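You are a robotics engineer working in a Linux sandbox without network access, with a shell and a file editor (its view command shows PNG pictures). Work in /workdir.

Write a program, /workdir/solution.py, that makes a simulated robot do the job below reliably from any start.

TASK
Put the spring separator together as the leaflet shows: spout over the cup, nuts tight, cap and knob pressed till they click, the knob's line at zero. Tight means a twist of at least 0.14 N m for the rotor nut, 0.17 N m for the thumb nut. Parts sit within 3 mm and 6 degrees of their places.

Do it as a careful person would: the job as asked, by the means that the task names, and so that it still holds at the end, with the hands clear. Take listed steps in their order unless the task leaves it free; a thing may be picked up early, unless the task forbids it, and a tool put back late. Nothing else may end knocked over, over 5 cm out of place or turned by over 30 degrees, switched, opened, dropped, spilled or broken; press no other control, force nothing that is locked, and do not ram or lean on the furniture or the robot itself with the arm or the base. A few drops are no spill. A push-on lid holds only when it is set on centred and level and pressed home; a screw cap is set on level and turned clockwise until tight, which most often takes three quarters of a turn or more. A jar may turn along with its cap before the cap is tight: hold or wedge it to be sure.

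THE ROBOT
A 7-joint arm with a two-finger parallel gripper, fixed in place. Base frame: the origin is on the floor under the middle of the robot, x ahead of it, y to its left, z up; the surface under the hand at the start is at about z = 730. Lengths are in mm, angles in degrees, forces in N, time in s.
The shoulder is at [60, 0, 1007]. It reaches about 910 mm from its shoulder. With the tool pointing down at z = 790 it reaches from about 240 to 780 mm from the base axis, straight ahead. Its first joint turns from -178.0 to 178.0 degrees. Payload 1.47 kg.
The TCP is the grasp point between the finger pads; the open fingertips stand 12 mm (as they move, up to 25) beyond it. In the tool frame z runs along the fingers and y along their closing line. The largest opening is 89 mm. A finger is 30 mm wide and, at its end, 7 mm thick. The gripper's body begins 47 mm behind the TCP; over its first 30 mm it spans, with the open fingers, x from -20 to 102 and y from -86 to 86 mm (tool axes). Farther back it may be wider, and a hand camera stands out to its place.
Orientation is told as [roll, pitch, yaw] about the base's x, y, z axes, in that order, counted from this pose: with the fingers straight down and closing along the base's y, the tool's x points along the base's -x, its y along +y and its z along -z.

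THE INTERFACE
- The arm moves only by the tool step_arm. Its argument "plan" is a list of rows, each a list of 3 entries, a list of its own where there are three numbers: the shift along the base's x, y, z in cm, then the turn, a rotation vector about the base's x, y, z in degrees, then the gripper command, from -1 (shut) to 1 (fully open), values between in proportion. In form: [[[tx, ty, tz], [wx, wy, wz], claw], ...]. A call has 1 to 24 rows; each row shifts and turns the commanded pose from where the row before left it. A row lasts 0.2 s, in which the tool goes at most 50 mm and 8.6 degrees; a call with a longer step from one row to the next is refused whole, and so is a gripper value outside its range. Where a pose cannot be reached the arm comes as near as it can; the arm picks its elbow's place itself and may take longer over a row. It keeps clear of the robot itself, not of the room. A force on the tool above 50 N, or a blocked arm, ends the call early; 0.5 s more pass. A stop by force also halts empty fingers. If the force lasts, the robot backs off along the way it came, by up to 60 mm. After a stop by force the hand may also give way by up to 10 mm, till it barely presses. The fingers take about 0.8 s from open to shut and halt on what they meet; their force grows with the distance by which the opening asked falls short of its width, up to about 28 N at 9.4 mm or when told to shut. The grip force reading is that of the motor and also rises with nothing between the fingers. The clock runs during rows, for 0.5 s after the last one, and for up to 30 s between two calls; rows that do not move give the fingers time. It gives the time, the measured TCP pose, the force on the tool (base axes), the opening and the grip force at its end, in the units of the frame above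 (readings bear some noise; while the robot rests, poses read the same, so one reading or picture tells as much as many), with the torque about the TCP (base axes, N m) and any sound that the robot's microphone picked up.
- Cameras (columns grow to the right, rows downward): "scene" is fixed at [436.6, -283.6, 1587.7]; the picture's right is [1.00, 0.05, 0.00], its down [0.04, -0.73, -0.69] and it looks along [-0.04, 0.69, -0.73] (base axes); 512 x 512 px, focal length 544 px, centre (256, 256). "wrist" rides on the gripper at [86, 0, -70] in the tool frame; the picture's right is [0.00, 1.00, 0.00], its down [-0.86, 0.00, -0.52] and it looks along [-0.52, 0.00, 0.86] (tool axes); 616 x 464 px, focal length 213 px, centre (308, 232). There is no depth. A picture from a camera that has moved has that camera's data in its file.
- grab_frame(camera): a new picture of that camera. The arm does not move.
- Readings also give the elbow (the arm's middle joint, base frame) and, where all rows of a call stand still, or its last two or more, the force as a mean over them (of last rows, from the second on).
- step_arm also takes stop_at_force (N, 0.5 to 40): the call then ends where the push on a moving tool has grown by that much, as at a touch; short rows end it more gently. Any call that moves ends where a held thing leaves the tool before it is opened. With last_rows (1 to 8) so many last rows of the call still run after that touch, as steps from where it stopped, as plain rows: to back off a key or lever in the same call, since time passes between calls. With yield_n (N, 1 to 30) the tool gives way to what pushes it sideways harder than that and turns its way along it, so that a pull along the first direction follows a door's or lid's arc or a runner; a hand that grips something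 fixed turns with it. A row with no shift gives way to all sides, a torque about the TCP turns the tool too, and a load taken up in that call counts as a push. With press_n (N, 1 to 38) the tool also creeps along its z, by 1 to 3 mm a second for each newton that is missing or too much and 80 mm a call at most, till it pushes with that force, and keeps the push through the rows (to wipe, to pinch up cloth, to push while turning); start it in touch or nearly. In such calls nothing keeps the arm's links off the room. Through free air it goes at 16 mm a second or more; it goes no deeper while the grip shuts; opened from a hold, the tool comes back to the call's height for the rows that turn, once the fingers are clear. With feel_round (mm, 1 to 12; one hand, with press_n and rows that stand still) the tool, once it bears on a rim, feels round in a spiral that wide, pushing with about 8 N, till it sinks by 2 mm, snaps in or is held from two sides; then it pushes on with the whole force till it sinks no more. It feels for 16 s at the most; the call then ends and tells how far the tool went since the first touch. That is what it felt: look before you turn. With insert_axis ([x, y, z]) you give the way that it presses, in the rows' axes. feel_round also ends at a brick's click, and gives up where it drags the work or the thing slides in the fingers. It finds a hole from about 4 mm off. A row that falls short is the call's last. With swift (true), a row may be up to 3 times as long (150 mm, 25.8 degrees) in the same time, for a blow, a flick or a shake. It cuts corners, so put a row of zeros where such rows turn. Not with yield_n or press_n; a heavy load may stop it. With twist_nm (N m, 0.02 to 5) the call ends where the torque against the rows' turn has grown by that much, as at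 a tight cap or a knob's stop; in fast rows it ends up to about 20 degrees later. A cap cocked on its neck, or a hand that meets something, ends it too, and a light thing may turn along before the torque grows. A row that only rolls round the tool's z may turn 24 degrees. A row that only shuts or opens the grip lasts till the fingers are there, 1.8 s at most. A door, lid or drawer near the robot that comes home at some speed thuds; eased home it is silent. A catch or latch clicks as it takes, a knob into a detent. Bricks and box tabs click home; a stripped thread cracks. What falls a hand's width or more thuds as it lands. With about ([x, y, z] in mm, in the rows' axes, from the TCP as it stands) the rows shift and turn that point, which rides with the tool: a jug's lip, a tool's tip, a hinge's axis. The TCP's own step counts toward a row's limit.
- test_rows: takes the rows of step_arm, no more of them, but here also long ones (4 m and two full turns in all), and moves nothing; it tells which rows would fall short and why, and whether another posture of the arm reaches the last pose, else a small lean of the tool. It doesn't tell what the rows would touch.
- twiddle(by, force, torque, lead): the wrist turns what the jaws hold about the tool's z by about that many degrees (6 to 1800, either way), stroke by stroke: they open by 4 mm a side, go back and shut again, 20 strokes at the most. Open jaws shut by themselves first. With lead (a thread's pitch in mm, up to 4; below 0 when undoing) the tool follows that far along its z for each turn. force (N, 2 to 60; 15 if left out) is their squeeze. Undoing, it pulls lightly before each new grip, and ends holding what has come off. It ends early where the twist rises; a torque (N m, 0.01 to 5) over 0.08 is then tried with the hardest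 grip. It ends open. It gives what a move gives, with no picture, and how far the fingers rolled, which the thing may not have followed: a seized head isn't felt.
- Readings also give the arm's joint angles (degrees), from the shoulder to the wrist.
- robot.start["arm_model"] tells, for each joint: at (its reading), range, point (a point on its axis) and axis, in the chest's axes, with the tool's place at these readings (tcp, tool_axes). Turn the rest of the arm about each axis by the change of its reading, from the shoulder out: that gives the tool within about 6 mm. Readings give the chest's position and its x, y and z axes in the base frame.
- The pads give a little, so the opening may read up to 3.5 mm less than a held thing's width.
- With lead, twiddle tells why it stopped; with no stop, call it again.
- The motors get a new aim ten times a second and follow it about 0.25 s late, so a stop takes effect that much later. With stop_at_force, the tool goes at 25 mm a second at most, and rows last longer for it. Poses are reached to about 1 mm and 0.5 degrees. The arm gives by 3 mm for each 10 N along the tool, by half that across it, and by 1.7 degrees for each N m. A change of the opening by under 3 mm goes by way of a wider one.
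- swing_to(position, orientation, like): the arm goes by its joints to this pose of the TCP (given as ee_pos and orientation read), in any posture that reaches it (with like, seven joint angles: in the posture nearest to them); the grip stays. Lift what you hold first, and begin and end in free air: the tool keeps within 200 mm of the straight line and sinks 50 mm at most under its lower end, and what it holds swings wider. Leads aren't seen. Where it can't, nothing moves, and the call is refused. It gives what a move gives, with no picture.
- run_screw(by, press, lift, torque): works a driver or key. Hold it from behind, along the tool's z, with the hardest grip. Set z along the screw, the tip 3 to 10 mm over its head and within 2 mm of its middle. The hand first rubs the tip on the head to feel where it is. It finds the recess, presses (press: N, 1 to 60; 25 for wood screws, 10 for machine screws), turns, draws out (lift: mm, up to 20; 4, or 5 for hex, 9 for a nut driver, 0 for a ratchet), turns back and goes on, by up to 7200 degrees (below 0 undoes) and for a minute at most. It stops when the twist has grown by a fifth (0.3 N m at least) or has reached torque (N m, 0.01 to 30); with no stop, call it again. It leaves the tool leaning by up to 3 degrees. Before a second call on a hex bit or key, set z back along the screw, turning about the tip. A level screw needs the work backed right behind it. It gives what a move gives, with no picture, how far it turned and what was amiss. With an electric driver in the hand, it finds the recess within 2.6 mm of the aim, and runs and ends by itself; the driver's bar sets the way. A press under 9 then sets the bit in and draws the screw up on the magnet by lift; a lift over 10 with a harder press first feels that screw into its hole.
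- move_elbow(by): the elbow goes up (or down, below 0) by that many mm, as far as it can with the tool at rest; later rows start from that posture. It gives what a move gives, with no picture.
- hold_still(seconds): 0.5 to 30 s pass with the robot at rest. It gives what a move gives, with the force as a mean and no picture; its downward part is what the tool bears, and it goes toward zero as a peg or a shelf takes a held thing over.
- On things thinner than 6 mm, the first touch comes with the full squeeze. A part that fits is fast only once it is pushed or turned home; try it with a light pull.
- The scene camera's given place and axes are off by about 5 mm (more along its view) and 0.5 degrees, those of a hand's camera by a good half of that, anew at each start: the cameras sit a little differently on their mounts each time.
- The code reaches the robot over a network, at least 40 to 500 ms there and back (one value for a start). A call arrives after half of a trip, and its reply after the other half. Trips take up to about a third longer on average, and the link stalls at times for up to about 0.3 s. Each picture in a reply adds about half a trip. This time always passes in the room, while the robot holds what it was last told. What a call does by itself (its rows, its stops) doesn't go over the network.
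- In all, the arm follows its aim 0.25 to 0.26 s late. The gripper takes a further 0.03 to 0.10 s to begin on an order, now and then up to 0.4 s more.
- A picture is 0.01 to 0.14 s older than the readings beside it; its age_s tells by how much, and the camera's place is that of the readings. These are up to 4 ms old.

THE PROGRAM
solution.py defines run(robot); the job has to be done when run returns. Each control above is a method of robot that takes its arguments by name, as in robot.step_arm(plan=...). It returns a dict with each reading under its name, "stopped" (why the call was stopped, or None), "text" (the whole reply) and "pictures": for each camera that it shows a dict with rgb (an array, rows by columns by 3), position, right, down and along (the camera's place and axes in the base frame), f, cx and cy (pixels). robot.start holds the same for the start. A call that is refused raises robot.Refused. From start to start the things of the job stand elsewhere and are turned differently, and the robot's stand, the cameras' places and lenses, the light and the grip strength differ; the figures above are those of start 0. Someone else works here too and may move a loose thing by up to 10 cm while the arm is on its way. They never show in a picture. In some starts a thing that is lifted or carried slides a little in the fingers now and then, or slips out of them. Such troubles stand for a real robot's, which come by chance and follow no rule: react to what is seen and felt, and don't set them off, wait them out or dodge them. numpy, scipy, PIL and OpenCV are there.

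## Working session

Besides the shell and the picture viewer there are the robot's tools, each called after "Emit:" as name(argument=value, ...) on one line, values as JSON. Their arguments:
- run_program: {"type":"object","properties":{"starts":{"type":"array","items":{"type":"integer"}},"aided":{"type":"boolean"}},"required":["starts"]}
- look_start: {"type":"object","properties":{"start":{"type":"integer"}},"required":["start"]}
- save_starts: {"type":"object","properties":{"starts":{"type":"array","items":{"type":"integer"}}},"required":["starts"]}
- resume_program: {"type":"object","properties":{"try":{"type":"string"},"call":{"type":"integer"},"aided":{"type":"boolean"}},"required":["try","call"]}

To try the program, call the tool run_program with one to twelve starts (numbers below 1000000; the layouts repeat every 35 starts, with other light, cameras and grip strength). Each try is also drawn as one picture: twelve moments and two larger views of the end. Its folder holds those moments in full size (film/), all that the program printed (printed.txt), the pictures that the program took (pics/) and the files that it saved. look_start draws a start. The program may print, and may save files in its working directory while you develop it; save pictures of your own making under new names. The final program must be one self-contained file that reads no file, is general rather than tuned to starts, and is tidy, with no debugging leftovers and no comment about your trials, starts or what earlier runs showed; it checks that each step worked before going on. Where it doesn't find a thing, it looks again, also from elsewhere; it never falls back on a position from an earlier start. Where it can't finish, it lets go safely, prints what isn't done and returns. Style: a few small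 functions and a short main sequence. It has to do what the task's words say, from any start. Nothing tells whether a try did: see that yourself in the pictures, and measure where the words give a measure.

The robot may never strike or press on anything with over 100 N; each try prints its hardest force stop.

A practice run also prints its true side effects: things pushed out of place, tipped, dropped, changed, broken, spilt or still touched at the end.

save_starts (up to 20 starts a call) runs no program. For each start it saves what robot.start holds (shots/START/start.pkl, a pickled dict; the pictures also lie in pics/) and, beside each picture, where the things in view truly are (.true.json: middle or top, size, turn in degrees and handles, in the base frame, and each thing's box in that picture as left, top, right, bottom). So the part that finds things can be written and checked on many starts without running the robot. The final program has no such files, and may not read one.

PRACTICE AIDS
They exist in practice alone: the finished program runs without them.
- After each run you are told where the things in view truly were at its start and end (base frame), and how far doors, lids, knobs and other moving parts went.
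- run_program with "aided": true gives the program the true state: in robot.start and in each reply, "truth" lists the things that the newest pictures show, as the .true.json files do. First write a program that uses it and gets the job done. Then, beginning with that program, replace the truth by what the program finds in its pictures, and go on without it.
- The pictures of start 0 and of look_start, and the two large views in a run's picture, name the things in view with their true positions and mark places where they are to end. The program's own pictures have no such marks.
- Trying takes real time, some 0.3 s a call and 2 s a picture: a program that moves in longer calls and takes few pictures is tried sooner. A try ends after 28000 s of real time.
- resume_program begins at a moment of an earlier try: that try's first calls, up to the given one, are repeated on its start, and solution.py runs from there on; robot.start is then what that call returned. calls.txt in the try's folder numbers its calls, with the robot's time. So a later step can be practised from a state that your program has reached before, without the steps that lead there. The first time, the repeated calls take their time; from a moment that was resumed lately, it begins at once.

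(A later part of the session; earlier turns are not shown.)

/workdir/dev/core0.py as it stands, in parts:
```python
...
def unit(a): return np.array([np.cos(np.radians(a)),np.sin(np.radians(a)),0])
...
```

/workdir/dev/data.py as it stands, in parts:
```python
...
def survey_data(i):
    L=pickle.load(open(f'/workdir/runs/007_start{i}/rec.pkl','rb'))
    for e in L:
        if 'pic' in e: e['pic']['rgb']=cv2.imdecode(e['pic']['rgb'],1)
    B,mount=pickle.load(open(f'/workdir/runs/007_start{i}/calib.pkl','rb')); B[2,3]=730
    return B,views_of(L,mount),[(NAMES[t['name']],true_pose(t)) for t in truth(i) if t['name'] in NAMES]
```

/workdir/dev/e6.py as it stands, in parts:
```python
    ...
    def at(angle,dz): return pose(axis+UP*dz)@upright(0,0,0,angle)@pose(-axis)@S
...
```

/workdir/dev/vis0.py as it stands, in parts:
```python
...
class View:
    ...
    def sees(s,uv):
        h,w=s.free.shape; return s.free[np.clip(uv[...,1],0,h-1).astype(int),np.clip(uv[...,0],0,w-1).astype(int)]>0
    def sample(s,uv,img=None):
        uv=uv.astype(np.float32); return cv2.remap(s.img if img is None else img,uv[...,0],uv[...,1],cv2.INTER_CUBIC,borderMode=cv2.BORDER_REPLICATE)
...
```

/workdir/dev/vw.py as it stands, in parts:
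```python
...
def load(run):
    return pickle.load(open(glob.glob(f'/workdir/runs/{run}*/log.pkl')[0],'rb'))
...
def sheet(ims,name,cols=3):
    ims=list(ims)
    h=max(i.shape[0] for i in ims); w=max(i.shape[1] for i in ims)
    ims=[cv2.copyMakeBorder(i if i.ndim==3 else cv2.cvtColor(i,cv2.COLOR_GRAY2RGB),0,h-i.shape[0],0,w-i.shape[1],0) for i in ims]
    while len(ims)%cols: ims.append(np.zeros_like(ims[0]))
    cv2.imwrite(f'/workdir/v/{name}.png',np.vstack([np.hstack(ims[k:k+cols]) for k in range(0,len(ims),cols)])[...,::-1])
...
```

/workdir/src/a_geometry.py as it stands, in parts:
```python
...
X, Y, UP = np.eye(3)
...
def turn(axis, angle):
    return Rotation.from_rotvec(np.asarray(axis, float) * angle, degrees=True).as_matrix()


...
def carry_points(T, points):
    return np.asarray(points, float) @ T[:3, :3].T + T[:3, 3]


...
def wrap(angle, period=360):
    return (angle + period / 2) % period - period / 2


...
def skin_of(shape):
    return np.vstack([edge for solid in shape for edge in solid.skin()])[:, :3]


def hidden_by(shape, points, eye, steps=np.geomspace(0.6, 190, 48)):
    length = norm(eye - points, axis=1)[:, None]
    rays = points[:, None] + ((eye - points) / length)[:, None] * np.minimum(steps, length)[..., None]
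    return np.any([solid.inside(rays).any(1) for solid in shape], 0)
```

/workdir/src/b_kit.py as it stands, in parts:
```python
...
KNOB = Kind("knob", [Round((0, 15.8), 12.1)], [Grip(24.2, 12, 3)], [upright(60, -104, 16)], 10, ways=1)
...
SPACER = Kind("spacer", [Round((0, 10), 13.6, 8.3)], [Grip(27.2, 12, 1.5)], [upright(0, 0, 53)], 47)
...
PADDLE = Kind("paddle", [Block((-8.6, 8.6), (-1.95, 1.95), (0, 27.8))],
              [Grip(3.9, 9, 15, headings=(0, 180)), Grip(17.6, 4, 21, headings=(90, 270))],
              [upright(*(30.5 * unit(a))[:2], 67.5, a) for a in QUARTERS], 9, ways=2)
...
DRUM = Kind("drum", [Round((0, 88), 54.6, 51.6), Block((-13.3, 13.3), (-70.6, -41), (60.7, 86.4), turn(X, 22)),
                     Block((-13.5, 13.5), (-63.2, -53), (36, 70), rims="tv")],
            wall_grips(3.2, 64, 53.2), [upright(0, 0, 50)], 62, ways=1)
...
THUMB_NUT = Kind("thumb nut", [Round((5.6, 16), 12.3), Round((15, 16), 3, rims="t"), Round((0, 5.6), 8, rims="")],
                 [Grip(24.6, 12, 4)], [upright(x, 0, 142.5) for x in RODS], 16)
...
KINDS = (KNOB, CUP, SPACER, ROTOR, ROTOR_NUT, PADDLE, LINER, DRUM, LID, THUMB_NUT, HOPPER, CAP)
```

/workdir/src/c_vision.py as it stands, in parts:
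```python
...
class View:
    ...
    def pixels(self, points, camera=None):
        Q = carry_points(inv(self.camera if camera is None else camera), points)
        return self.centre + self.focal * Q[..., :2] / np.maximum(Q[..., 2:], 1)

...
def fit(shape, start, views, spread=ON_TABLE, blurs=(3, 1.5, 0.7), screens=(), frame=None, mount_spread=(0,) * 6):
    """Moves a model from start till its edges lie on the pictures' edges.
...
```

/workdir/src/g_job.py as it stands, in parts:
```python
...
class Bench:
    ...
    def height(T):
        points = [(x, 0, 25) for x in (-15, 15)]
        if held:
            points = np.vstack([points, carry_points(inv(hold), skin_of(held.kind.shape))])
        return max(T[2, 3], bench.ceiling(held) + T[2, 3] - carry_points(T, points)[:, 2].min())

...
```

```bash
cd /workdir; cat src/f_plan.py src/g_job.py
```

```text
# ---------------------------------------------------------------- choosing a hold

LEANS = (0, 4, 8, 12, 16, 20, 26, 32, 38, 44, 50)
STROKE = 90


def hand_boxes(gap):
    """The hand as boxes in the tool frame: body, wrist, stalk, camera and the fingers' sections."""
    half, tip = gap / 2, fingertip(gap)
    boxes = [((-21, 24), (-57, 57), (-130, -47)), ((-57, 45), (-45, 45), (-330, -88)),
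             ((24, 70), (-8, 8), (-110, -76)), ((66, 104), (-17, 17), (-110, -52))]
    for thick, start, end in ((7, 0, 21), (13, 21, 43), (18, 43, 55), (30, 55, 66), (46, 66, 100)):
        boxes += [((-15, 15), y, (tip - end, tip - start)) for y in ((half, half + thick), (-half - thick, -half))]
    return np.array(boxes).transpose(2, 0, 1)[:, :, None]


def clearance(tool, gap, points):
    P = carry_points(inv(tool), points)
    P = P[(abs(P[:, 0] - 23) < 95) & (abs(P[:, 1]) < 105) & (P[:, 2] < 40)]
    low, high = hand_boxes(gap)
    beyond = np.maximum(low - P, P - high)
    return (norm(np.maximum(beyond, 0), axis=2) + np.minimum(beyond.max(2), 0)).min(initial=99)


def hold_of(grip, heading, lean):
    """The tool's pose in the part's frame; a leaning finger holds near its lower corner."""
    axes = tool_pose((0, 0, 0), heading, lean)[:3, :3]
    aside = min(10, lean / 2)
    touch = grip.side * axes[:, 1] + UP * (grip.low + (15 - aside) * np.sin(np.radians(lean)))
    return pose(touch + aside * axes[:, 0] - fingertip(grip.width) * axes[:, 2], axes)


def ease(arm, tool, rise, grip, obstacles):
    """How comfortably the hand stands at this pose and above it; minus infinity where it cannot."""
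    if not (arm.reaches(tool) and arm.reaches(raised(tool, rise))):
        return -np.inf
    room = clearance(tool, grip.width + grip.spare, obstacles)
    return 5 * np.log(min(room, 12)) - abs(arm.twist(tool)) / 40 if room > 0.5 else -np.inf


@dataclass
class Move:
    grip: Grip
    hold: np.ndarray
    goal: np.ndarray


def plan_move(arm, part, goals, obstacles, ways, leans=LEANS, turns=(0,)):
    """The best hold with which the part can be taken and set at one of the goals, or None."""
    kind, best = part.kind, (-np.inf, None)
    for lean, grip in product(leans, kind.grips):
        if best[0] > 25 - 0.6 * lean:
            break
        holds = {heading: hold_of(grip, heading, lean) for heading in grip.headings}
        take = {heading: ease(arm, part.pose @ hold, 15, grip, obstacles) for heading, hold in holds.items()}
        if max(take.values()) == -np.inf:
            continue
        for goal in goals:
            put = {heading: min(ease(arm, goal @ upright(0, 0, 0, spin) @ hold, kind.sink, grip, obstacles)
                                for spin in turns) for heading, hold in holds.items()}
            for first, last in product(holds, holds):
                value = take[first] + put[last] - 0.6 * lean
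                if (last - first) % (360 // ways) == 0 and value > best[0]:
                    best = value, Move(grip, holds[first], goal @ upright(0, 0, 0, last - first))
    return best[1]


# ---------------------------------------------------------------- the bench

@dataclass(eq=False)
class Part:
    kind: Kind
    pose: np.ndarray
    seated: bool = False


class Bench:
    """Where the base and the parts are believed to be."""

    def __init__(self, base):
        self.base, self.parts = base, []

    def others(self, part=None):
        return [(BASE, self.base)] + [(other.kind.shape, other.pose) for other in self.parts if other is not part]

    def obstacles(self, part=None):
        return np.vstack([carry_points(T, skin_of(shape)) for shape, T in self.others(part)]
                         + [carry_points(self.base, LEAFLET)])

    def ceiling(self, part=None):
        return max(carry_points(T, skin_of(shape))[:, 2].max() for shape, T in self.others(part)) + 18

    def shift_base(self, base):
        for part in self.parts:
            if part.seated:
                part.pose = base @ inv(self.base) @ part.pose
        self.base = base


def travel(arm, bench, target, held=None, hold=None):
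    """Goes over everything to above the target."""
    def height(T):
        points = [(x, 0, 25) for x in (-15, 15)]
        if held:
            points = np.vstack([points, carry_points(inv(hold), skin_of(held.kind.shape))])
        return max(T[2, 3], bench.ceiling(held) + T[2, 3] - carry_points(T, points)[:, 2].min())

    arm.raise_elbow()
    z = max(height(arm.tool), height(target))
    path = arm.arc(raised(arm.tool, z - arm.tool[2, 3]), raised(target, z - target[2, 3]))
    if arm.follow(path, speed=200)["stopped"]:
        raise Trouble("the arm was stopped on its way")


def approach(arm, target, speed=25, force=5):
    """Goes straight to the target and tells whether it got there without a touch."""
    return not arm.follow([arm.within_reach(target)], speed=speed, stop_at_force=force)["stopped"]


def refit_part(bench, part, view, reach=6, blurs=(3, 1.5, 0.7)):
    spin = 8 if part.kind in (ROTOR, PADDLE, DRUM, LID) else 0
    return fit(part.kind.shape, part.pose, [view], (reach, reach, 0, 0, 0, spin), blurs, bench.others(part))


def refit_base(bench, view, extra=()):
    screens = [(part.kind.shape, part.pose) for part in bench.parts if part.seated] + list(extra)
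    found = fit(BASE, bench.base, [view], (3, 3, 0, 0, 0, 2), (2, 1, 0.7), screens)
    dbg('base', (inv(bench.base) @ found.pose)[:2, 3], yaw_of(inv(bench.base) @ found.pose), found.score, found.points)
    if found.score > 0.25 and found.points > 40:
        bench.shift_base(found.pose)


def pick(arm, bench, part, move):
    grip = move.grip
    arm.claw = 2 * (grip.width + grip.spare) / FULL_GAP - 1
    travel(arm, bench, part.pose @ move.hold)
    top = skin_of(part.kind.shape)[:, 2].max()
    for height in (top - grip.low + 10, 0):
        found = refit_part(bench, part, arm.look())
        dbg('see', part.kind.name, (inv(part.pose) @ found.pose)[:2, 3], yaw_of(inv(part.pose) @ found.pose), found.score, found.points)
        part.pose = found.pose
        if not approach(arm, raised(part.pose @ move.hold, height)):
            raise Trouble("touched")
    arm.open_to(0, rows=1)
    dbg('gap', arm.gap, grip.width)
    view = arm.look()
    dbg('off', (inv(part.pose @ move.hold) @ view.tool)[:3, 3], rotation_between(part.pose @ move.hold, view.tool))
    hold = inv(part.pose) @ view.tool
    hold = hold @ pose(Y * ((inv(hold) @ move.hold)[1, 3]))
    in_hand(part, move.grip, hold, view)
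    arm.follow([raised(arm.tool, 14)], speed=40, settle=0)
    return hold


def in_hand(part, grip, hold, view):
    start = view.tool @ inv(hold)
    found = fit(part.kind.shape, start, [view], (4, 1, 4, 1, 3, 2 * (part.kind.ways < 24)), (3, 2, 1, 0.7),
                frame=view.tool @ pose(UP * (fingertip(grip.width) - 5)))
    change = inv(view.tool) @ found.pose @ hold
    dbg('in hand', (inv(view.tool) @ found.pose)[:3, 3] - inv(hold)[:3, 3], rotation_between(np.eye(4), change), found.score, found.points)
    return inv(found.pose) @ view.tool


def place(arm, bench, part, move, hold):
    seat = inv(bench.base) @ move.goal
    travel(arm, bench, move.goal @ hold, part, hold)
    for height in (part.kind.sink + 6, part.kind.sink + 2):
        view = arm.look()
        seen = in_hand(part, move.grip, hold, view)
        refit_base(bench, view, [(part.kind.shape, view.tool @ inv(seen))])
        dbg('over', (inv(bench.base @ seat) @ view.tool @ inv(hold))[:3, 3])
        approach(arm, raised(bench.base @ seat @ hold, height))
    free = approach(arm, raised(bench.base @ seat @ hold, -3), speed=6, force=4)
    view = arm.look()
    dbg('ended', free, (inv(bench.base @ seat) @ view.tool @ inv(hold))[:3, 3])
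    in_hand(part, move.grip, hold, view)
    part.pose, part.seated = bench.base @ seat, True


def let_go(arm, grip):
    arm.open_to(grip.width + grip.spare, rows=1)
    arm.follow([arm.within_reach(raised(arm.tool, 30))], speed=50)


def set_up(robot):
    arm = Arm(robot)
    bench = Bench(guess_base(View(robot.start["pictures"]["scene"])))

    def look_from(T):
        travel(arm, bench, T)
        arm.follow([T]) if arm.tool[2, 3] > T[2, 3] + 3 else None
        return arm.look()

    views = [look_from(arm.pointing_at(bench.base[:3, 3] + UP * 30, 230, lean=16))]
    bench.base = fit(BASE, guess_base(views[0]), views, blurs=(6, 3, 1.5, 0.7)).pose
    for twist in (135, 45, -45, -135):
        views.append(look_from(arm.pointing_at(carry_points(bench.base, (0, -30, 40)), 165, twist)))
    for x, y in ((0, -220), (-280, -200), (-280, 20), (260, 40), (260, -190)):
        views.append(look_from(arm.pointing_at(carry_points(bench.base, (x, y, 0)), 215, lean=16)))
    found = fit(BASE, bench.base, views, (8, 8, 0, 0, 0, 3), (5, 3, 1.5, 0.7, 0.7), mount_spread=(2.5,) * 3 + (0.4,) * 3)
    bench.base, arm.mount = found.pose, found.mount
    dbg('calib', found.pose[:3, 3], yaw_of(found.pose), found.score, found.mount[:3, 3], rotation_between(np.eye(4), found.mount))
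    return arm, bench
```

```bash
cd /workdir; cat dev/build.sh dev/common.py dev/rec.py dev/lib.py dev/data.py; cat dev/e6.py; ls runs; ls runs/007* | head -30
```

```text
#!/bin/bash
cd /workdir
if [ -z "$1" ]; then cat src/*.py > solution.py; else cat src/*.py dev/rec.py dev/common.py dev/$1.py > solution.py; fi
python3 -c "import ast;ast.parse(open('/workdir/solution.py').read())"; date
NAMES={'speed knob':KNOB,'catch cup':CUP,'spacer ring':SPACER,'rotor':ROTOR,'rotor nut':ROTOR_NUT,'rotor paddle':PADDLE,'liner ring':LINER,'separator drum':DRUM,'drum lid':LID,'thumb nut':THUMB_NUT,'hopper':HOPPER,'hopper cap':CAP}
def true_pose(t):
    T=upright(*t['centre'][:2],t['foot_top_z'][0],t['yaw'])
    if t['name']=='separator drum': T=T@pose((0,21.5,0))
    return T
def show_truth(robot,bench,name):
    for t in robot.truth or []:
        if NAMES.get(t['name']) is not None and NAMES[t['name']].name==name:
            c=carry_points(inv(bench.base),t['centre'])
            if norm(c[:2])<130: dbg('TRUTH',name,c,t['foot_top_z'],'yaw',round(wrap(t['yaw']-yaw_of(bench.base))),'tilt',t['tilt'])
def checkpoint(robot,arm,bench,tag):
    dbg('CHECKPOINT',tag,robot.n)
    _pickle.dump(dict(base=bench.base,mount=arm.mount,claw=arm.claw,parts=[(p.kind.name,p.pose,p.seated) for p in bench.parts]),open(f'state_{tag}.pkl','wb'))
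def restore(robot,path):
    s=_pickle.load(open(path,'rb')); robot.start.setdefault('arm_model',_pickle.load(open('/workdir/shots/0/start.pkl','rb'))['arm_model'])
    arm=Arm(robot); arm.mount,arm.claw=s['mount'],s['claw']; bench=Bench(s['base'])
    bench.parts=[Part(next(k for k in KINDS if k.name==n),T,d) for n,T,d in s['parts']]
    return arm,bench


# ---- development recorder
import pickle as _pickle, time as _time, traceback as _tb, builtins as _bi
_LOG = []
_CUT = "; the commanded pose now lies on the row's line, as far along as the tool got"
_OUT = open('dbg.txt', 'w')
def dbg(*a):
    _OUT.write(' '.join(str(np.round(x, 2).tolist()) if isinstance(x, (np.ndarray, float)) else str(x) for x in a) + '\n'); _OUT.flush()
class Rec:
    def __init__(s, robot):
        s.robot, s.start, s.Refused, s.n, s.pics = robot, robot.start, robot.Refused, 0, 0
        s.truth = robot.start.get('truth')
    def __getattr__(s, name):
        def call(**kw):
            r = getattr(s.robot, name)(**kw); s.n += 1
            e = {k: v for k, v in r.items() if k != 'pictures'}
            e.update(call=name, n=s.n, args=kw)
            if r.get('pictures'):
                s.pics += 1; p = list(r['pictures'].values())[0]
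                e['pic'] = {**p, 'rgb': cv2.imencode('.png', p['rgb'], [cv2.IMWRITE_PNG_COMPRESSION, 1])[1]}
                s.truth = r.get('truth')
                dbg(f'   #{s.n} picture')
            elif name != 'test_rows':
                known = ('time_s','ee_pos','orientation','contact_force','mean force','wrist_torque','finger_gap','grasp_force','joint angles','elbow','joints allow','chest')
                extra = ' | '.join(l for l in r['text'].split('\n') if not l.startswith(known))
                o = {k: (v if not isinstance(v, float) else round(v, 2)) for k, v in kw.items() if k not in ('plan', 'position', 'orientation', 'like')}
                dbg(f"   #{s.n} {name if name != 'step_arm' else len(kw['plan'])} {o or ''} t{r['time_s']} p{r['ee_pos']} y{r['orientation'][2]:.0f} F{r.get('mean force', r['contact_force'])} M{r['wrist_torque']} g{r['finger_gap']}/{r['grasp_force']} j3={r['joint angles'][2]:.0f} {extra.replace('the force on the tool changed by as much as was asked','FORCE').replace(_CUT,'')}")
            _LOG.append(e)
            return r
        return call
def recorded(main):
    def run(robot):
        t = _time.time()
        try:
            main(Rec(robot))
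        except Exception:
            print(_tb.format_exc()[-1500:])
        _pickle.dump(_LOG, open('rec.pkl', 'wb'))
        dbg('real', _time.time() - t, 'cpu', _time.process_time())
    return run
import glob,pickle,json,sys
exec(''.join(open(f).read() for f in sorted(glob.glob('/workdir/src/*.py'))))
from vw import sheet,crop,load,pic
def truth(i):
    t={}
    for c in ['scene','wrist']:
        for x in json.load(open(f'/workdir/shots/{i%35}/pics/000_{c}.true.json'))['things']: t[(x['name'],tuple(x['centre']))]=x
    return list(t.values())
def overlay(view,items,s=1,screens=()):
    im=cv2.resize(view.image.astype(np.uint8),None,fx=s,fy=s,interpolation=cv2.INTER_CUBIC)
    for sh,T in items:
        P,n=visible_edges(sh,T,view,view.camera,screens)
        for p in view.pixels(carry_points(T,P)): cv2.circle(im,tuple(((p+.5)*s*16-8).astype(int)),int(8*max(1,s*.5)),(0,255,0),-1,cv2.LINE_AA,4)
    return im
def rec(run):
    L=pickle.load(open(glob.glob(f'/workdir/runs/{run}*/rec.pkl')[0],'rb'))
    for e in L:
        if 'pic' in e: e['pic']['rgb']=cv2.imdecode(e['pic']['rgb'],1)
    return L
def views_of(L,mount=np.eye(4)):
    V=[];gap=89.
    for e in L:
        gap=e.get('finger_gap',gap)
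        if 'pic' in e:
            v=View(e['pic'],mount,gap if e['args']['camera']=='wrist' else None); v.n=e['n']; v.truth=e.get('truth'); V.append(v)
    return V
from plan_test import *
BASES=pickle.load(open('/workdir/dev/bases.pkl','rb'))
STARTS=(2,11,30,5,16,19,21,26,12,25,31,34)
def survey_data(i):
    L=pickle.load(open(f'/workdir/runs/007_start{i}/rec.pkl','rb'))
    for e in L:
        if 'pic' in e: e['pic']['rgb']=cv2.imdecode(e['pic']['rgb'],1)
    B,mount=pickle.load(open(f'/workdir/runs/007_start{i}/calib.pkl','rb')); B[2,3]=730
    return B,views_of(L,mount),[(NAMES[t['name']],true_pose(t)) for t in truth(i) if t['name'] in NAMES]
def strokes(robot,arm,bench,part,grip,hold,span):
    S=arm.tool; axis=part.pose[:3,3]; z0=S[2,3]
    def at(angle,dz): return pose(axis+UP*dz)@upright(0,0,0,angle)@pose(-axis)@S
    dz=0; light=grip.width-5
    for k in range(45):
        n=int(np.ceil(span/8.3))
        r=arm.follow([at(-span*(i+1)/n,dz-span/360*(i+1)/n) for i in range(n)],twist_nm=0.08,settle=0)
        if r['stopped']: break
        dz-=span/360
        arm.open_to(grip.width+7,rows=1)
        arm.follow([at(-span*(1-(i+1)/n),dz) for i in range(n)],settle=0)
        arm.open_to(light,rows=1)
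        if k%6==0: arm.look(); show_truth(robot,bench,part.kind.name)
    arm.look(); show_truth(robot,bench,part.kind.name)
    arm.open_to(grip.width+7,rows=1)
    arm.follow([at(-span*(1-(i+1)/n),dz) for i in range(n)],settle=0)
    arm.open_to(0,rows=1)
    for i in range(8):
        r=arm.follow([at(-1.5*(2*i+1),dz),at(-3*(i+1),dz)])
        if r['wrist_torque'][2]**2>0.28**2: break
    arm.look(); show_truth(robot,bench,part.kind.name)
def main(robot):
    arm,bench=restore(robot,'/workdir/runs/008_start0/state_nut.pkl')
    for p in bench.parts:
        if p.seated: p.pose=bench.base@p.kind.seats[0]
    arm.claw=-0.2
    arm.follow([raised(arm.tool,30)])
    for kind in (PADDLE,LINER,DRUM,LID,THUMB_NUT,HOPPER,CAP):
      for k,seat in enumerate(kind.seats):
        part=next(p for p in bench.parts if p.kind is kind and not p.seated)
        move=plan_move(arm,part,[bench.base@seat],bench.obstacles(part),kind.ways,leans=(12,) if kind is THUMB_NUT and k==1 else LEANS,turns=(0,-45,-90) if kind is THUMB_NUT else (0,))
        dbg('PLAN',kind.name,tilt_of(move.hold),move.grip.side,yaw_of(move.hold))
        hold=pick(arm,bench,part,move)
        place(arm,bench,part,move,hold)
        if kind is THUMB_NUT:
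            checkpoint(robot,arm,bench,f'set{k}'); strokes(robot,arm,bench,part,move.grip,hold,90)
        if kind is CAP:
            for f in (10,18,26):
                approach(arm,raised(arm.tool,-14),speed=4,force=f)
                arm.look(); dbg('press',(inv(part.pose)@arm.tool@inv(hold))[:3,3]); show_truth(robot,bench,kind.name)
                if 'click' in arm.reading['text']: break
        let_go(arm,move.grip); arm.look(); show_truth(robot,bench,kind.name)
        checkpoint(robot,arm,bench,kind.name.replace(' ','')+str(k))
run=recorded(main)
003_start1
004_start0
005_start0
006_start0
007_start11
007_start12
007_start16
007_start19
007_start2
007_start21
007_start25
007_start26
007_start30
007_start31
007_start34
007_start5
008_start0
009_start0
runs/007_start11:
calib.pkl
calls.txt
dbg.txt
film.png
printed.txt
rec.pkl
solution.py

runs/007_start12:
calib.pkl
calls.txt
dbg.txt
film.png
printed.txt
rec.pkl
solution.py

runs/007_start16:
calib.pkl
calls.txt
dbg.txt
film.png
printed.txt
rec.pkl
solution.py

runs/007_start19:
calib.pkl
calls.txt
```

View /workdir/start0/pics/000_scene.png

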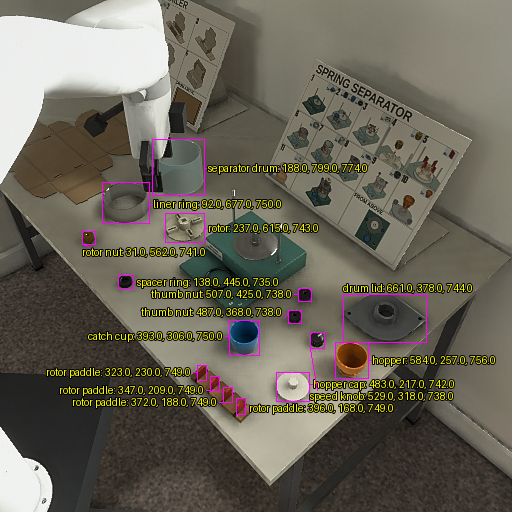

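```bash
cd /workdir; cat dev/vw.py dev/plan_test.py; cd dev; python3 -c "
from data import *
B,V,P=survey_data(34)
sheet([v.image.astype(np.uint8) for v in V[:1]+V[1:2]+V[5:]+V[3:4]],'/workdir/v/s34.png',cols=3) if 0 else None
import inspect; print(len(V))
for v in V: print(np.round((inv(B)@v.camera)[:3,3]), np.round((inv(B)@v.camera)[:3,2],2))
"
```

```text
import pickle,cv2,numpy as np,glob
def load(run):
    return pickle.load(open(glob.glob(f'/workdir/runs/{run}*/log.pkl')[0],'rb'))
def pic(x): return list(x['pictures'].values())[0]
def sheet(ims,name,cols=3):
    ims=list(ims)
    h=max(i.shape[0] for i in ims); w=max(i.shape[1] for i in ims)
    ims=[cv2.copyMakeBorder(i if i.ndim==3 else cv2.cvtColor(i,cv2.COLOR_GRAY2RGB),0,h-i.shape[0],0,w-i.shape[1],0) for i in ims]
    while len(ims)%cols: ims.append(np.zeros_like(ims[0]))
    cv2.imwrite(f'/workdir/v/{name}.png',np.vstack([np.hstack(ims[k:k+cols]) for k in range(0,len(ims),cols)])[...,::-1])
def crop(im,u,v,r,s=3):
    im=cv2.copyMakeBorder(im,r,r,r,r,0); u=int(u);v=int(v)
    return cv2.resize(im[v:v+2*r,u:u+2*r],None,fx=s,fy=s,interpolation=cv2.INTER_CUBIC)
def proj(p,X):
    d=np.asarray(X,float)-p['position']; z=d@p['along']
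    return np.stack([p['cx']+p['f']*(d@p['right'])/z,p['cy']+p['f']*(d@p['down'])/z],-1)
from lib import *
import time
from types import SimpleNamespace as NS
NAMES={'speed knob':KNOB,'catch cup':CUP,'spacer ring':SPACER,'rotor':ROTOR,'rotor nut':ROTOR_NUT,'rotor paddle':PADDLE,'liner ring':LINER,'separator drum':DRUM,'drum lid':LID,'thumb nut':THUMB_NUT,'hopper':HOPPER,'hopper cap':CAP}
def true_pose(t):
    T=upright(*t['centre'][:2],t['foot_top_z'][0],t['yaw'])
    if t['name']=='separator drum': T=T@pose((0,21.5,0))
    return T
if __name__=='__main__':
  B=pickle.load(open('bases.pkl','rb'))
  for i in map(int,sys.argv[1:]):
    s=pickle.load(open(f'/workdir/shots/{i}/start.pkl','rb')); arm=Arm(NS(start=s))
    parts=[NS(kind=NAMES[t['name']],pose=true_pose(t)) for t in truth(i) if t['name'] in NAMES]
    out=[]; t0=time.time()
    for kind in KINDS:
        for part,seat in zip([p for p in parts if p.kind is kind],kind.seats):
            obs=np.vstack([carry_points(B[i],skin_of(BASE)),carry_points(B[i],LEAFLET)]+[carry_points(p.pose,skin_of(p.kind.shape)) for p in parts if p is not part])
            m=plan_move(arm,part,[B[i]@seat],obs,kind.ways,turns=(0,-45,-90) if 'nut' in kind.name else (0,))
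            if m is None: out.append(f'{kind.name}:NONE')
            else:
                g=m.grip; out.append(f"{kind.name[:6]}{'E' if g.spare==4 else ''}:{tilt_of(m.hold):.0f}/{clearance(part.pose@m.hold,g.width+g.spare,obs):.0f},{clearance(m.goal@m.hold,g.width+g.spare,obs):.0f}")
            part.pose=B[i]@seat
    print(i,len(parts),' '.join(out),round(time.time()-t0))
10
[ -6.  -1. 345.] [ 0.04 -0.26 -0.97]
[ -55. -103.  276.] [ 0.31  0.41 -0.86]
[-71.  22. 276.] [ 0.42 -0.32 -0.85]
[ 54.  40. 278.] [-0.31 -0.42 -0.86]
[ 70. -85. 276.] [-0.41  0.31 -0.86]
[  -3. -217.  300.] [ 0.06 -0.26 -0.96]
[-288. -195.  301.] [ 0.16 -0.21 -0.96]
[-284.   24.  298.] [ 0.13 -0.23 -0.96]
[261.  42. 303.] [-0.06 -0.25 -0.97]
[ 259. -187.  300.] [-0.09 -0.24 -0.97]
```

```bash
cd /workdir/dev; python3 -c "
from data import *
B,V,P=survey_data(34)
sheet([v.image.astype(np.uint8) for v in V[:1]+V[5:]],'s34',cols=3)
"; python3 - <<'E'
import json
t=json.load(open('/workdir/shots/34/pics/000_scene.true.json'))
print(t.keys())
for x in t['things']: print(x)
E
```

```text
dict_keys(['time_s', 'things'])
{'name': 'spacer ring', 'centre': [260.0, 488.0, 735.0], 'size': [27.0, 27.0, 10.0], 'yaw': -127.0, 'tilt': 0, 'foot_top_z': [730.0, 740.0], 'box': [152, 284, 169, 300]}
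{'name': 'rotor', 'centre': [200.0, 583.0, 743.0], 'size': [88.0, 88.0, 26.0], 'yaw': 13.0, 'tilt': 0, 'foot_top_z': [730.0, 756.0], 'box': [95, 239, 143, 279]}
{'name': 'rotor paddle', 'centre': [355.0, 276.0, 749.0], 'size': [18.0, 4.0, 28.0], 'yaw': 65.0, 'tilt': 0, 'foot_top_z': [735.0, 763.0], 'box': [242, 368, 246, 387]}
{'name': 'rotor paddle', 'centre': [384.0, 263.0, 749.0], 'size': [18.0, 4.0, 28.0], 'yaw': 65.0, 'tilt': 0, 'foot_top_z': [735.0, 763.0], 'box': [262, 371, 266, 390]}
{'name': 'rotor paddle', 'centre': [413.0, 249.0, 749.0], 'size': [18.0, 4.0, 28.0], 'yaw': 65.0, 'tilt': 0, 'foot_top_z': [735.0, 763.0], 'box': [282, 374, 287, 393]}
{'name': 'rotor paddle', 'centre': [441.0, 235.0, 749.0], 'size': [18.0, 4.0, 28.0], 'yaw': 65.0, 'tilt': 0, 'foot_top_z': [735.0, 763.0], 'box': [303, 377, 308, 396]}
{'name': 'liner ring', 'centre': [192.0, 805.0, 750.0], 'size': [100.0, 100.0, 40.0], 'yaw': -108.0, 'tilt': 0, 'foot_top_z': [730.0, 770.0], 'box': [72, 151, 126, 199]}
{'name': 'catch cup', 'centre': [494.0, 354.0, 750.0], 'size': [53.0, 53.0, 40.0], 'yaw': -49.0, 'tilt': 0, 'foot_top_z': [730.0, 770.0], 'box': [296, 297, 330, 336]}
{'name': 'separator drum', 'centre': [352.0, 663.0, 774.0], 'size': [108.0, 151.0, 88.0], 'yaw': -142.0, 'tilt': 0, 'foot_top_z': [730.0, 818.0], 'box': [155, 166, 228, 240]}
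{'name': 'drum lid', 'centre': [704.0, 451.0, 744.0], 'size': [156.0, 112.0, 29.0], 'yaw': -153.0, 'tilt': 0, 'foot_top_z': [730.0, 759.0], 'box': [371, 231, 434, 280]}
{'name': 'hopper', 'centre': [646.0, 243.0, 756.0], 'size': [56.0, 56.0, 52.0], 'yaw': -46.0, 'tilt': 0, 'foot_top_z': [730.0, 782.0], 'box': [409, 326, 447, 366]}
{'name': 'rotor nut', 'centre': [146.0, 674.0, 741.0], 'size': [23.0, 23.0, 22.0], 'yaw': -156.0, 'tilt': 0, 'foot_top_z': [730.0, 752.0], 'box': [76, 219, 91, 234]}
{'name': 'thumb nut', 'centre': [556.0, 420.0, 738.0], 'size': [24.0, 24.0, 16.0], 'yaw': 169.0, 'tilt': 0, 'foot_top_z': [730.0, 746.0], 'box': [325, 276, 340, 291]}
{'name': 'thumb nut', 'centre': [596.0, 297.0, 738.0], 'size': [24.0, 24.0, 16.0], 'yaw': -87.0, 'tilt': 0, 'foot_top_z': [730.0, 746.0], 'box': [373, 327, 390, 343]}
{'name': 'hopper cap', 'centre': [535.0, 248.0, 742.0], 'size': [57.0, 57.0, 24.0], 'yaw': -57.0, 'tilt': 0, 'foot_top_z': [730.0, 754.0], 'box': [340, 354, 376, 386]}
{'name': 'speed knob', 'centre': [618.0, 348.0, 738.0], 'size': [25.0, 25.0, 17.0], 'yaw': -25.0, 'tilt': 0, 'foot_top_z': [730.0, 747.0], 'box': [373, 300, 389, 317]}
```

View /workdir/v/s34.png

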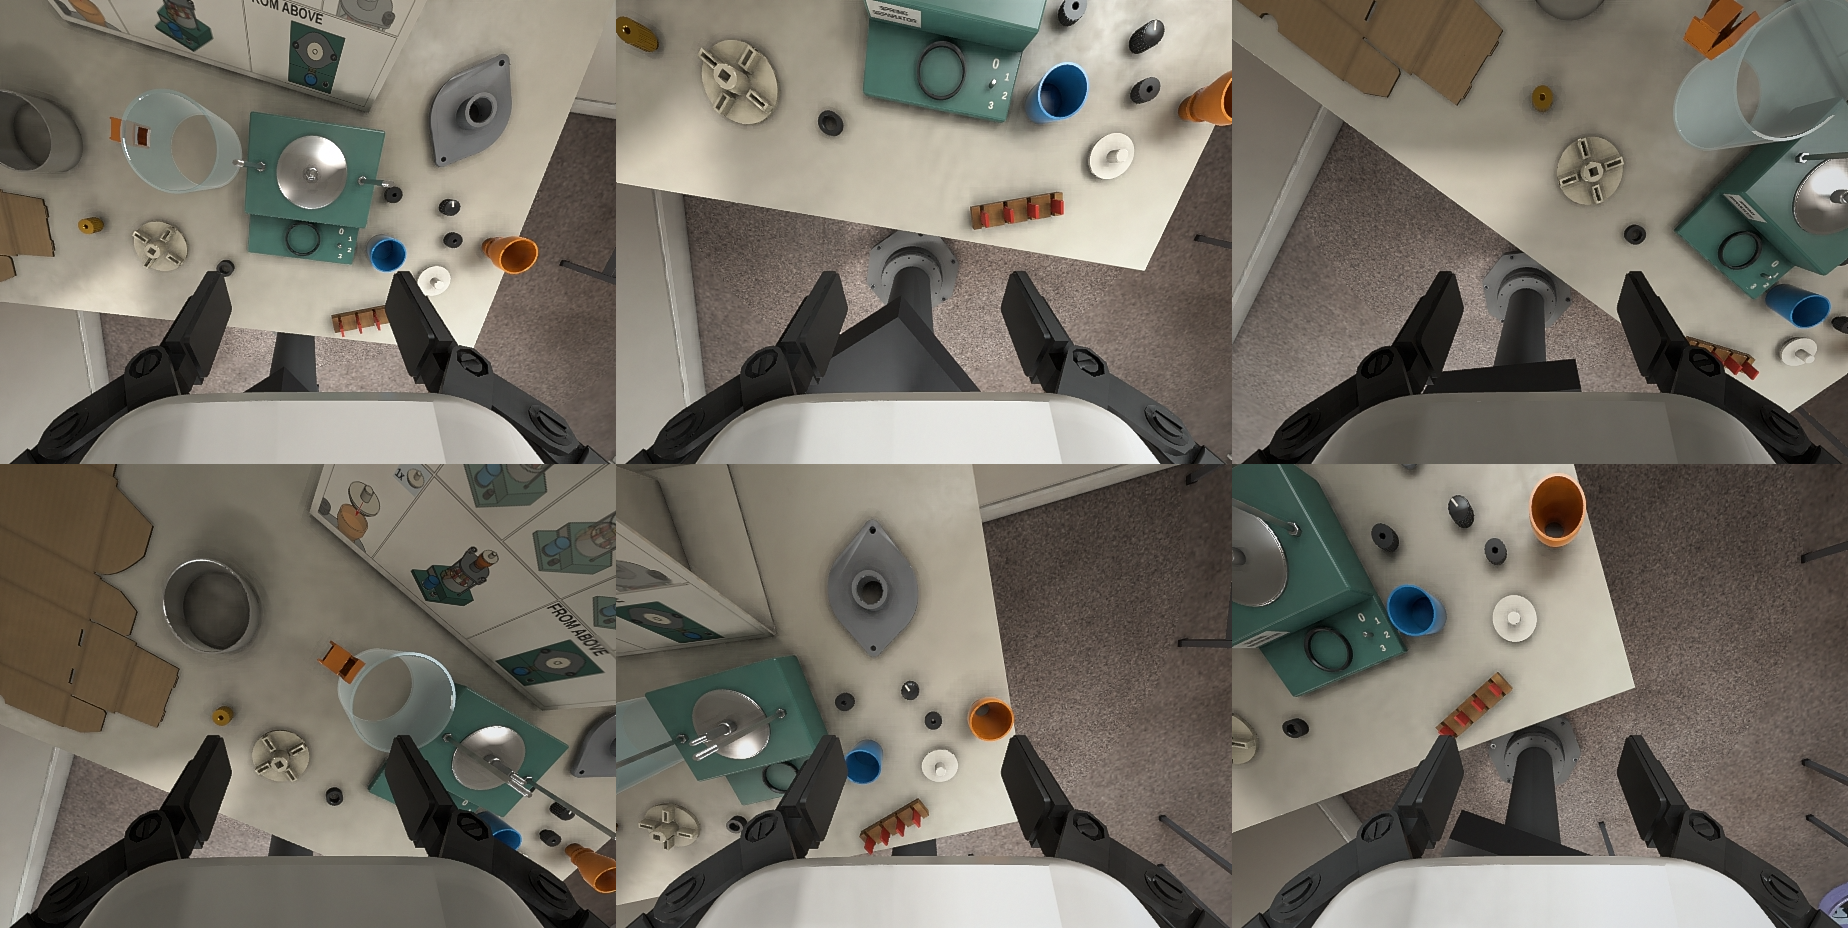

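```bash
cd /workdir; cat > dev/det.py <<'E'
from data import *
import time
CELL = 1.5
class Chart:
    """Several views laid onto level planes; an edge that truly lies at a level shows sharply there."""

    def __init__(self, views, frame, x, y):
        self.views, self.frame, self.levels = views, frame, {}
        self.spots = carry_points(frame, np.dstack(np.meshgrid(np.arange(*x, CELL), np.arange(*y, CELL), 0.0)))

    def level(self, z):
        """The edges' directions (as complex numbers of twice their angle) and the colours at this height."""
        if z not in self.levels:
            edges, colours, total = 0, 0, 0.15
            for view in self.views:
                uv = view.pixels(self.spots + UP * z)
                rays = view.camera[:3, 3] - self.spots - UP * z
                weight = cv2.erode(view.sees(uv).astype(np.float32), None) * np.maximum(rays[..., 2] / norm(rays, axis=2),0).astype(np.float32) ** 3
                tints = view.sample(uv, view.tints, cv2.INTER_LINEAR)
                slope = cv2.Sobel(tints, -1, 1, 0) + 1j * cv2.Sobel(tints, -1, 0, 1)
                edges += weight * (slope ** 2).sum(2) / ((abs(slope) ** 2).sum(2) + 0.3)
                colours += weight[..., None] * tints
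                total += weight
            self.levels[z] = edges / total, colours / (total[..., None] - 0.149)
        return self.levels[z]

    def votes(self, edges):
        """How well these level edges would match with their origin at each spot."""
        votes = 0
        for z in np.unique(edges[:, 2]):
            x, y, _, along_x, along_y, _ = edges[edges[:, 2] == z].T
            half = int(max(abs(x).max(), abs(y).max()) / CELL) + 1
            kernel = np.zeros((2 * half + 1,) * 2, complex)
            np.add.at(kernel, tuple(np.round(np.array([y, x]) / CELL).astype(int) + half), -(along_x + 1j * along_y) ** 2)
            votes += sum(cv2.filter2D(part(self.level(z)[0]).copy(), -1, part(kernel).copy(), borderType=cv2.BORDER_CONSTANT) for part in (np.real, np.imag))
        return votes / len(edges)
def tints(v):
    logs=np.log(v.image+8)
    x,y=np.mgrid[-380:340:12,-290:180:12].reshape(2,-1)
    return logs
if __name__=='__main__':
  for i in map(int,sys.argv[1:]):
    B,V,P=survey_data(i)
    for v in V:
        logs=np.log(v.image+8)
        x,y=np.mgrid[-380:340:12,-290:180:12].reshape(2,-1)
        uv=v.pixels(carry_points(B,np.c_[x,y,0*x])); uv=uv[v.sees(uv)]
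        logs-=np.median(v.sample(uv,logs),0)
        v.tints=np.dstack([logs[...,0]-logs[...,1],logs[...,2]-logs[...,1],logs[...,1]])
    t=time.time()
    C=Chart(V,B,(-470,420),(-330,270))
    out=[]
    for kind in KINDS:
        if kind is PADDLE: continue
        eye=np.array([0,0.01,3000.]); E=np.vstack([e for s in kind.shape if isinstance(s,Round) and not s.at.any() for e in s.edges(eye)])
        E=E[~hidden_by(kind.shape,E[:,:3],eye)&(abs(E[:,5])<.01)&(E[:,2]>1)]
        vt=C.votes(E)
        peaks=np.argwhere((vt==cv2.dilate(vt,np.ones((13,13))))&(vt>0.1)); peaks=sorted(peaks,key=lambda p:-vt[tuple(p)])[:8]
        s=''
        for p in peaks:
            d=min(norm(C.spots[tuple(p)][:2]-T[:2,3]) for k,T in P if k is kind)
            s+=f" {vt[tuple(p)]:.2f}{'*' if d<4 else ''}"
        print(i,kind.name,s)
    print(time.time()-t,len(C.levels))
    sheet([np.clip(np.exp(C.level(z)[1][::-1]@np.array([[1,0,0],[0,0,1],[1,1,1.]]))*140,0,255).astype(np.uint8) for z in (0,16)]+[np.clip(abs(C.level(z)[0][::-1])*300,0,255).astype(np.uint8) for z in (0,16)],'chart',2)
E
cd dev; python3 det.py 2 34
```

```text
2 knob  0.68 0.68 0.58 0.55 0.54* 0.40 0.39 0.36
2 cup  0.84* 0.58 0.42 0.23 0.22 0.22 0.22 0.20
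2 spacer  0.68* 0.54 0.53 0.39 0.32 0.30 0.27 0.25
2 rotor  0.47* 0.23 0.23 0.22 0.21 0.19 0.15 0.14
2 rotor nut  0.63* 0.43 0.39 0.36 0.34 0.27 0.26 0.23
2 liner  0.62* 0.44 0.17 0.16 0.15 0.14 0.14 0.14
2 drum  0.28* 0.19 0.16 0.14 0.14 0.13 0.13 0.13
2 lid  0.67* 0.42 0.39 0.28 0.20 0.19 0.19 0.18
2 thumb nut  0.69* 0.67* 0.46 0.44 0.36 0.30 0.26 0.25
2 hopper  0.82* 0.36 0.26 0.26 0.22 0.20 0.20 0.20
2 cap  0.59* 0.41 0.25 0.24 0.21 0.20 0.20 0.19
8.006028890609741 14
34 knob  0.75 0.69 0.68 0.68* 0.44 0.40 0.33 0.32
34 cup  0.89* 0.52 0.35 0.23 0.22 0.21 0.20 0.19
34 spacer  0.65* 0.49 0.49 0.43 0.33 0.28 0.25 0.24
34 rotor  0.49* 0.27 0.24 0.22 0.17 0.16 0.16 0.15
34 rotor nut  0.65* 0.37 0.35 0.34 0.25 0.25 0.22 0.21
34 liner  0.52* 0.41 0.24 0.17 0.17 0.17 0.16 0.16
34 drum  0.41* 0.18 0.18 0.18 0.15 0.14 0.14 0.13
34 lid  0.75* 0.38 0.37 0.27 0.26 0.22 0.21 0.21
34 thumb nut  0.66* 0.59* 0.56 0.40 0.40 0.26 0.24 0.23
34 hopper  0.79* 0.38 0.26 0.22 0.21 0.21 0.20 0.20
34 cap  0.64* 0.41 0.26 0.24 0.20 0.18 0.17 0.17
7.776689291000366 14
```

View /workdir/v/chart.png

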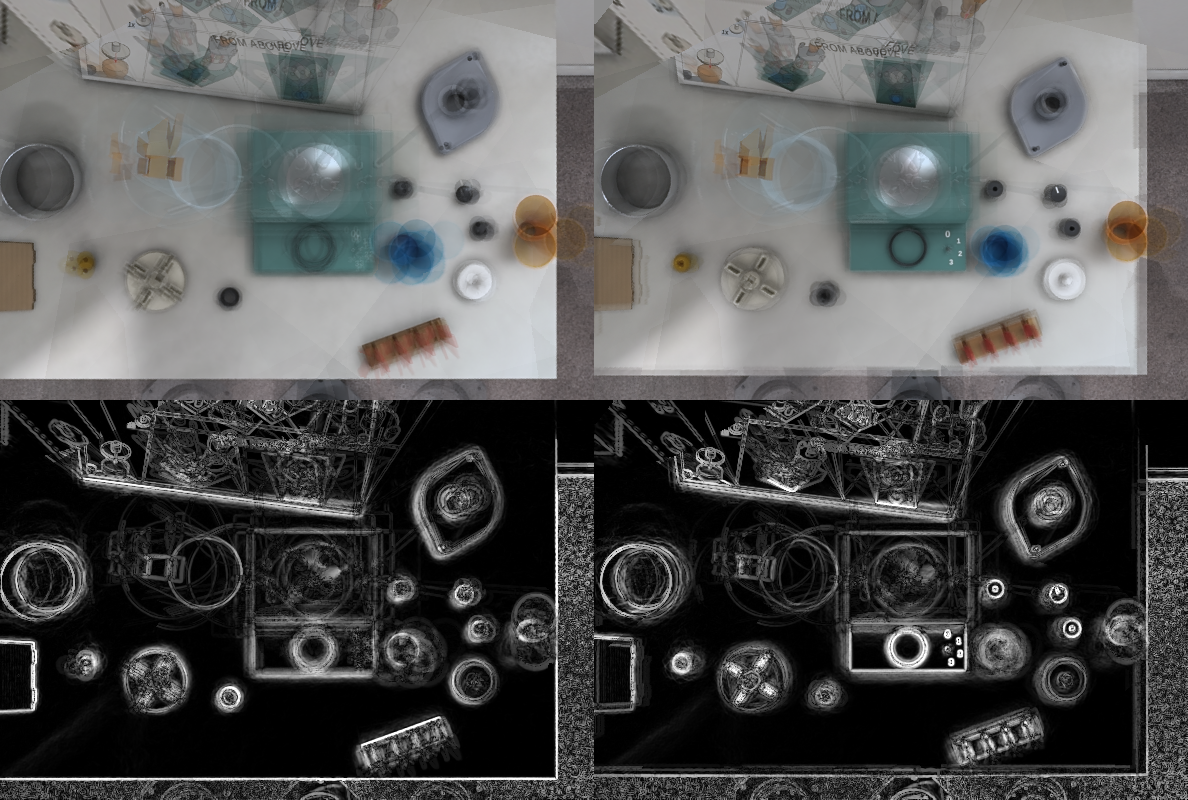

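```bash
cd /workdir/dev; cat > det2.py <<'E'
from det import *
from collections import defaultdict
def prep(B,V):
    for v in V:
        logs=np.log(v.image+8)
        x,y=np.mgrid[-380:340:12,-290:180:12].reshape(2,-1)
        uv=v.pixels(carry_points(B,np.c_[x,y,0*x])); uv=uv[v.sees(uv)]
        logs-=np.median(v.sample(uv,logs),0)
        v.tints=np.dstack([logs[...,0]-logs[...,1],logs[...,2]-logs[...,1],logs[...,1]])
def tint_at(P,V):
    s=0;w=1e-6
    for v in V:
        uv=v.pixels(P); r=v.camera[:3,3]-P; k=v.sees(uv)*np.maximum(r[...,2]/norm(r,axis=-1),0)**3
        s=s+k[...,None]*v.sample(uv,v.tints); w=w+k
    return s/w[...,None]
D=defaultdict(list)
for i in STARTS:
    B,V,P=survey_data(i); prep(B,V)
    s=''
    for k,T in P:
        sk=skin_of(k.shape); top=sk[:,2].max()
        R={'rotor':25,'drum':50,'lid':30,'paddle':3,'cap':24}.get(k.name,0.8*np.hypot(sk[:,0],sk[:,1]).max())
        z={'rotor':13,'lid':10,'paddle':22,'cap':9}.get(k.name,top)
        x,y=np.mgrid[-1:1:11j,-1:1:11j].reshape(2,-1)*R; m=np.hypot(x,y)<=R
        D[k.name].append(tint_at(carry_points(T,np.c_[x,y,z+0*x][m]),V).mean(0))
        if k in (KNOB,THUMB_NUT,SPACER):
            f=fit(k.shape,T,V,(3,3,0,0,0,0)).pose
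            pts=unit(np.arange(360)+90)[:,None]*np.arange(5,10.1,1)[:,None]+UP*16
            b=tint_at(carry_points(f,pts),V)[...,2].mean(1); c=b-(np.roll(b,25)+np.roll(b,-25))/2
            s+=f' {k.name[:5]} {c.max():.2f}'+(f'@{wrap(c.argmax())}' if k is KNOB else '')
        if k is DRUM:
            pts=np.array([turn(UP,a)@np.array([(x,y,z) for x in (-12,-6,0,6,12) for y,z in ((-60,62),(-70,56),(-80,52))]).T for a in range(360)]).transpose(0,2,1)
            t=tint_at(carry_points(T,pts),V).mean(1); b=t[:,0]-t[:,1]; b=b-np.median(b)
            s+=f' drum {b.max():.2f}@{wrap(b.argmax())}'
    print(i,s)
for n,a in D.items():
    a=np.array(a); print(n,np.round(np.median(a,0),2),np.round(a.min(0),2),np.round(a.max(0),2))
E
python3 det2.py
```

```text
2  space 0.04 drum 1.03@1.0 thumb 0.01 thumb 0.02 knob 0.65@3.0
11  space 0.17 drum 0.64@-2.0 thumb 0.01 thumb 0.04 knob 1.28@-3.0
30  space 0.12 drum 1.29@-1.0 thumb 0.01 thumb 0.01 knob 0.61@2.0
5  space 0.11 drum 0.95@0.0 thumb 0.01 thumb 0.02 knob 1.16@1.0
16  space 0.19 drum 1.31@2.0 thumb 0.02 thumb 0.03 knob 1.65@2.0
19  space 0.08 drum 1.17@1.0 thumb 0.02 thumb 0.03 knob 1.01@1.0
21  space 0.09 drum 1.10@0.0 thumb 0.01 thumb 0.01 knob 1.18@4.0
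26  space 0.13 drum 1.12@1.0 thumb 0.04 thumb 0.02 knob 0.86@-2.0
12  space 0.15 drum 0.99@0.0 thumb 0.01 thumb 0.02 knob 1.21@2.0
25  space 0.20 drum 1.23@-3.0 thumb 0.02 thumb 0.02 knob 1.08@-3.0
31  space 0.09 drum 1.06@0.0 thumb 0.01 thumb 0.02 knob 1.28@-1.0
34  space 0.17 drum 0.65@0.0 thumb 0.04 thumb 0.02 knob 1.26@-3.0
spacer [-0.01  0.03 -1.15] [-0.03  0.01 -1.36] [ 0.02  0.04 -0.98]
rotor [ 0.02 -0.06 -0.18] [-0.   -0.1  -0.56] [ 0.03 -0.05  0.3 ]
paddle [ 0.87 -0.09 -0.91] [ 0.71 -0.17 -1.12] [ 1.02 -0.06 -0.57]
liner [ 0.01 -0.01 -0.67] [-0.01 -0.02 -1.03] [ 0.03  0.01 -0.56]
cup [-1.14  0.56 -1.08] [-1.2   0.53 -1.37] [-1.01  0.59 -0.83]
drum [-0.06  0.01 -0.06] [-0.07  0.   -0.18] [-0.02  0.05  0.04]
lid [-0.04  0.08 -0.6 ] [-0.06  0.04 -0.74] [-0.01  0.09 -0.46]
hopper [ 0.64 -0.92 -1.08] [ 0.52 -1.12 -1.3 ] [ 0.7  -0.64 -0.81]
rotor nut [ 0.23 -0.88 -0.34] [ 0.19 -0.96 -0.59] [ 0.28 -0.74 -0.16]
thumb nut [-0.03  0.06 -0.96] [-0.06  0.05 -1.13] [-0.    0.08 -0.78]
cap [-0.01  0.03  0.29] [-0.07  0.01  0.16] [-0.    0.07  0.57]
knob [-0.03  0.06 -0.64] [-0.04  0.05 -1.01] [-0.01  0.08 -0.41]
```

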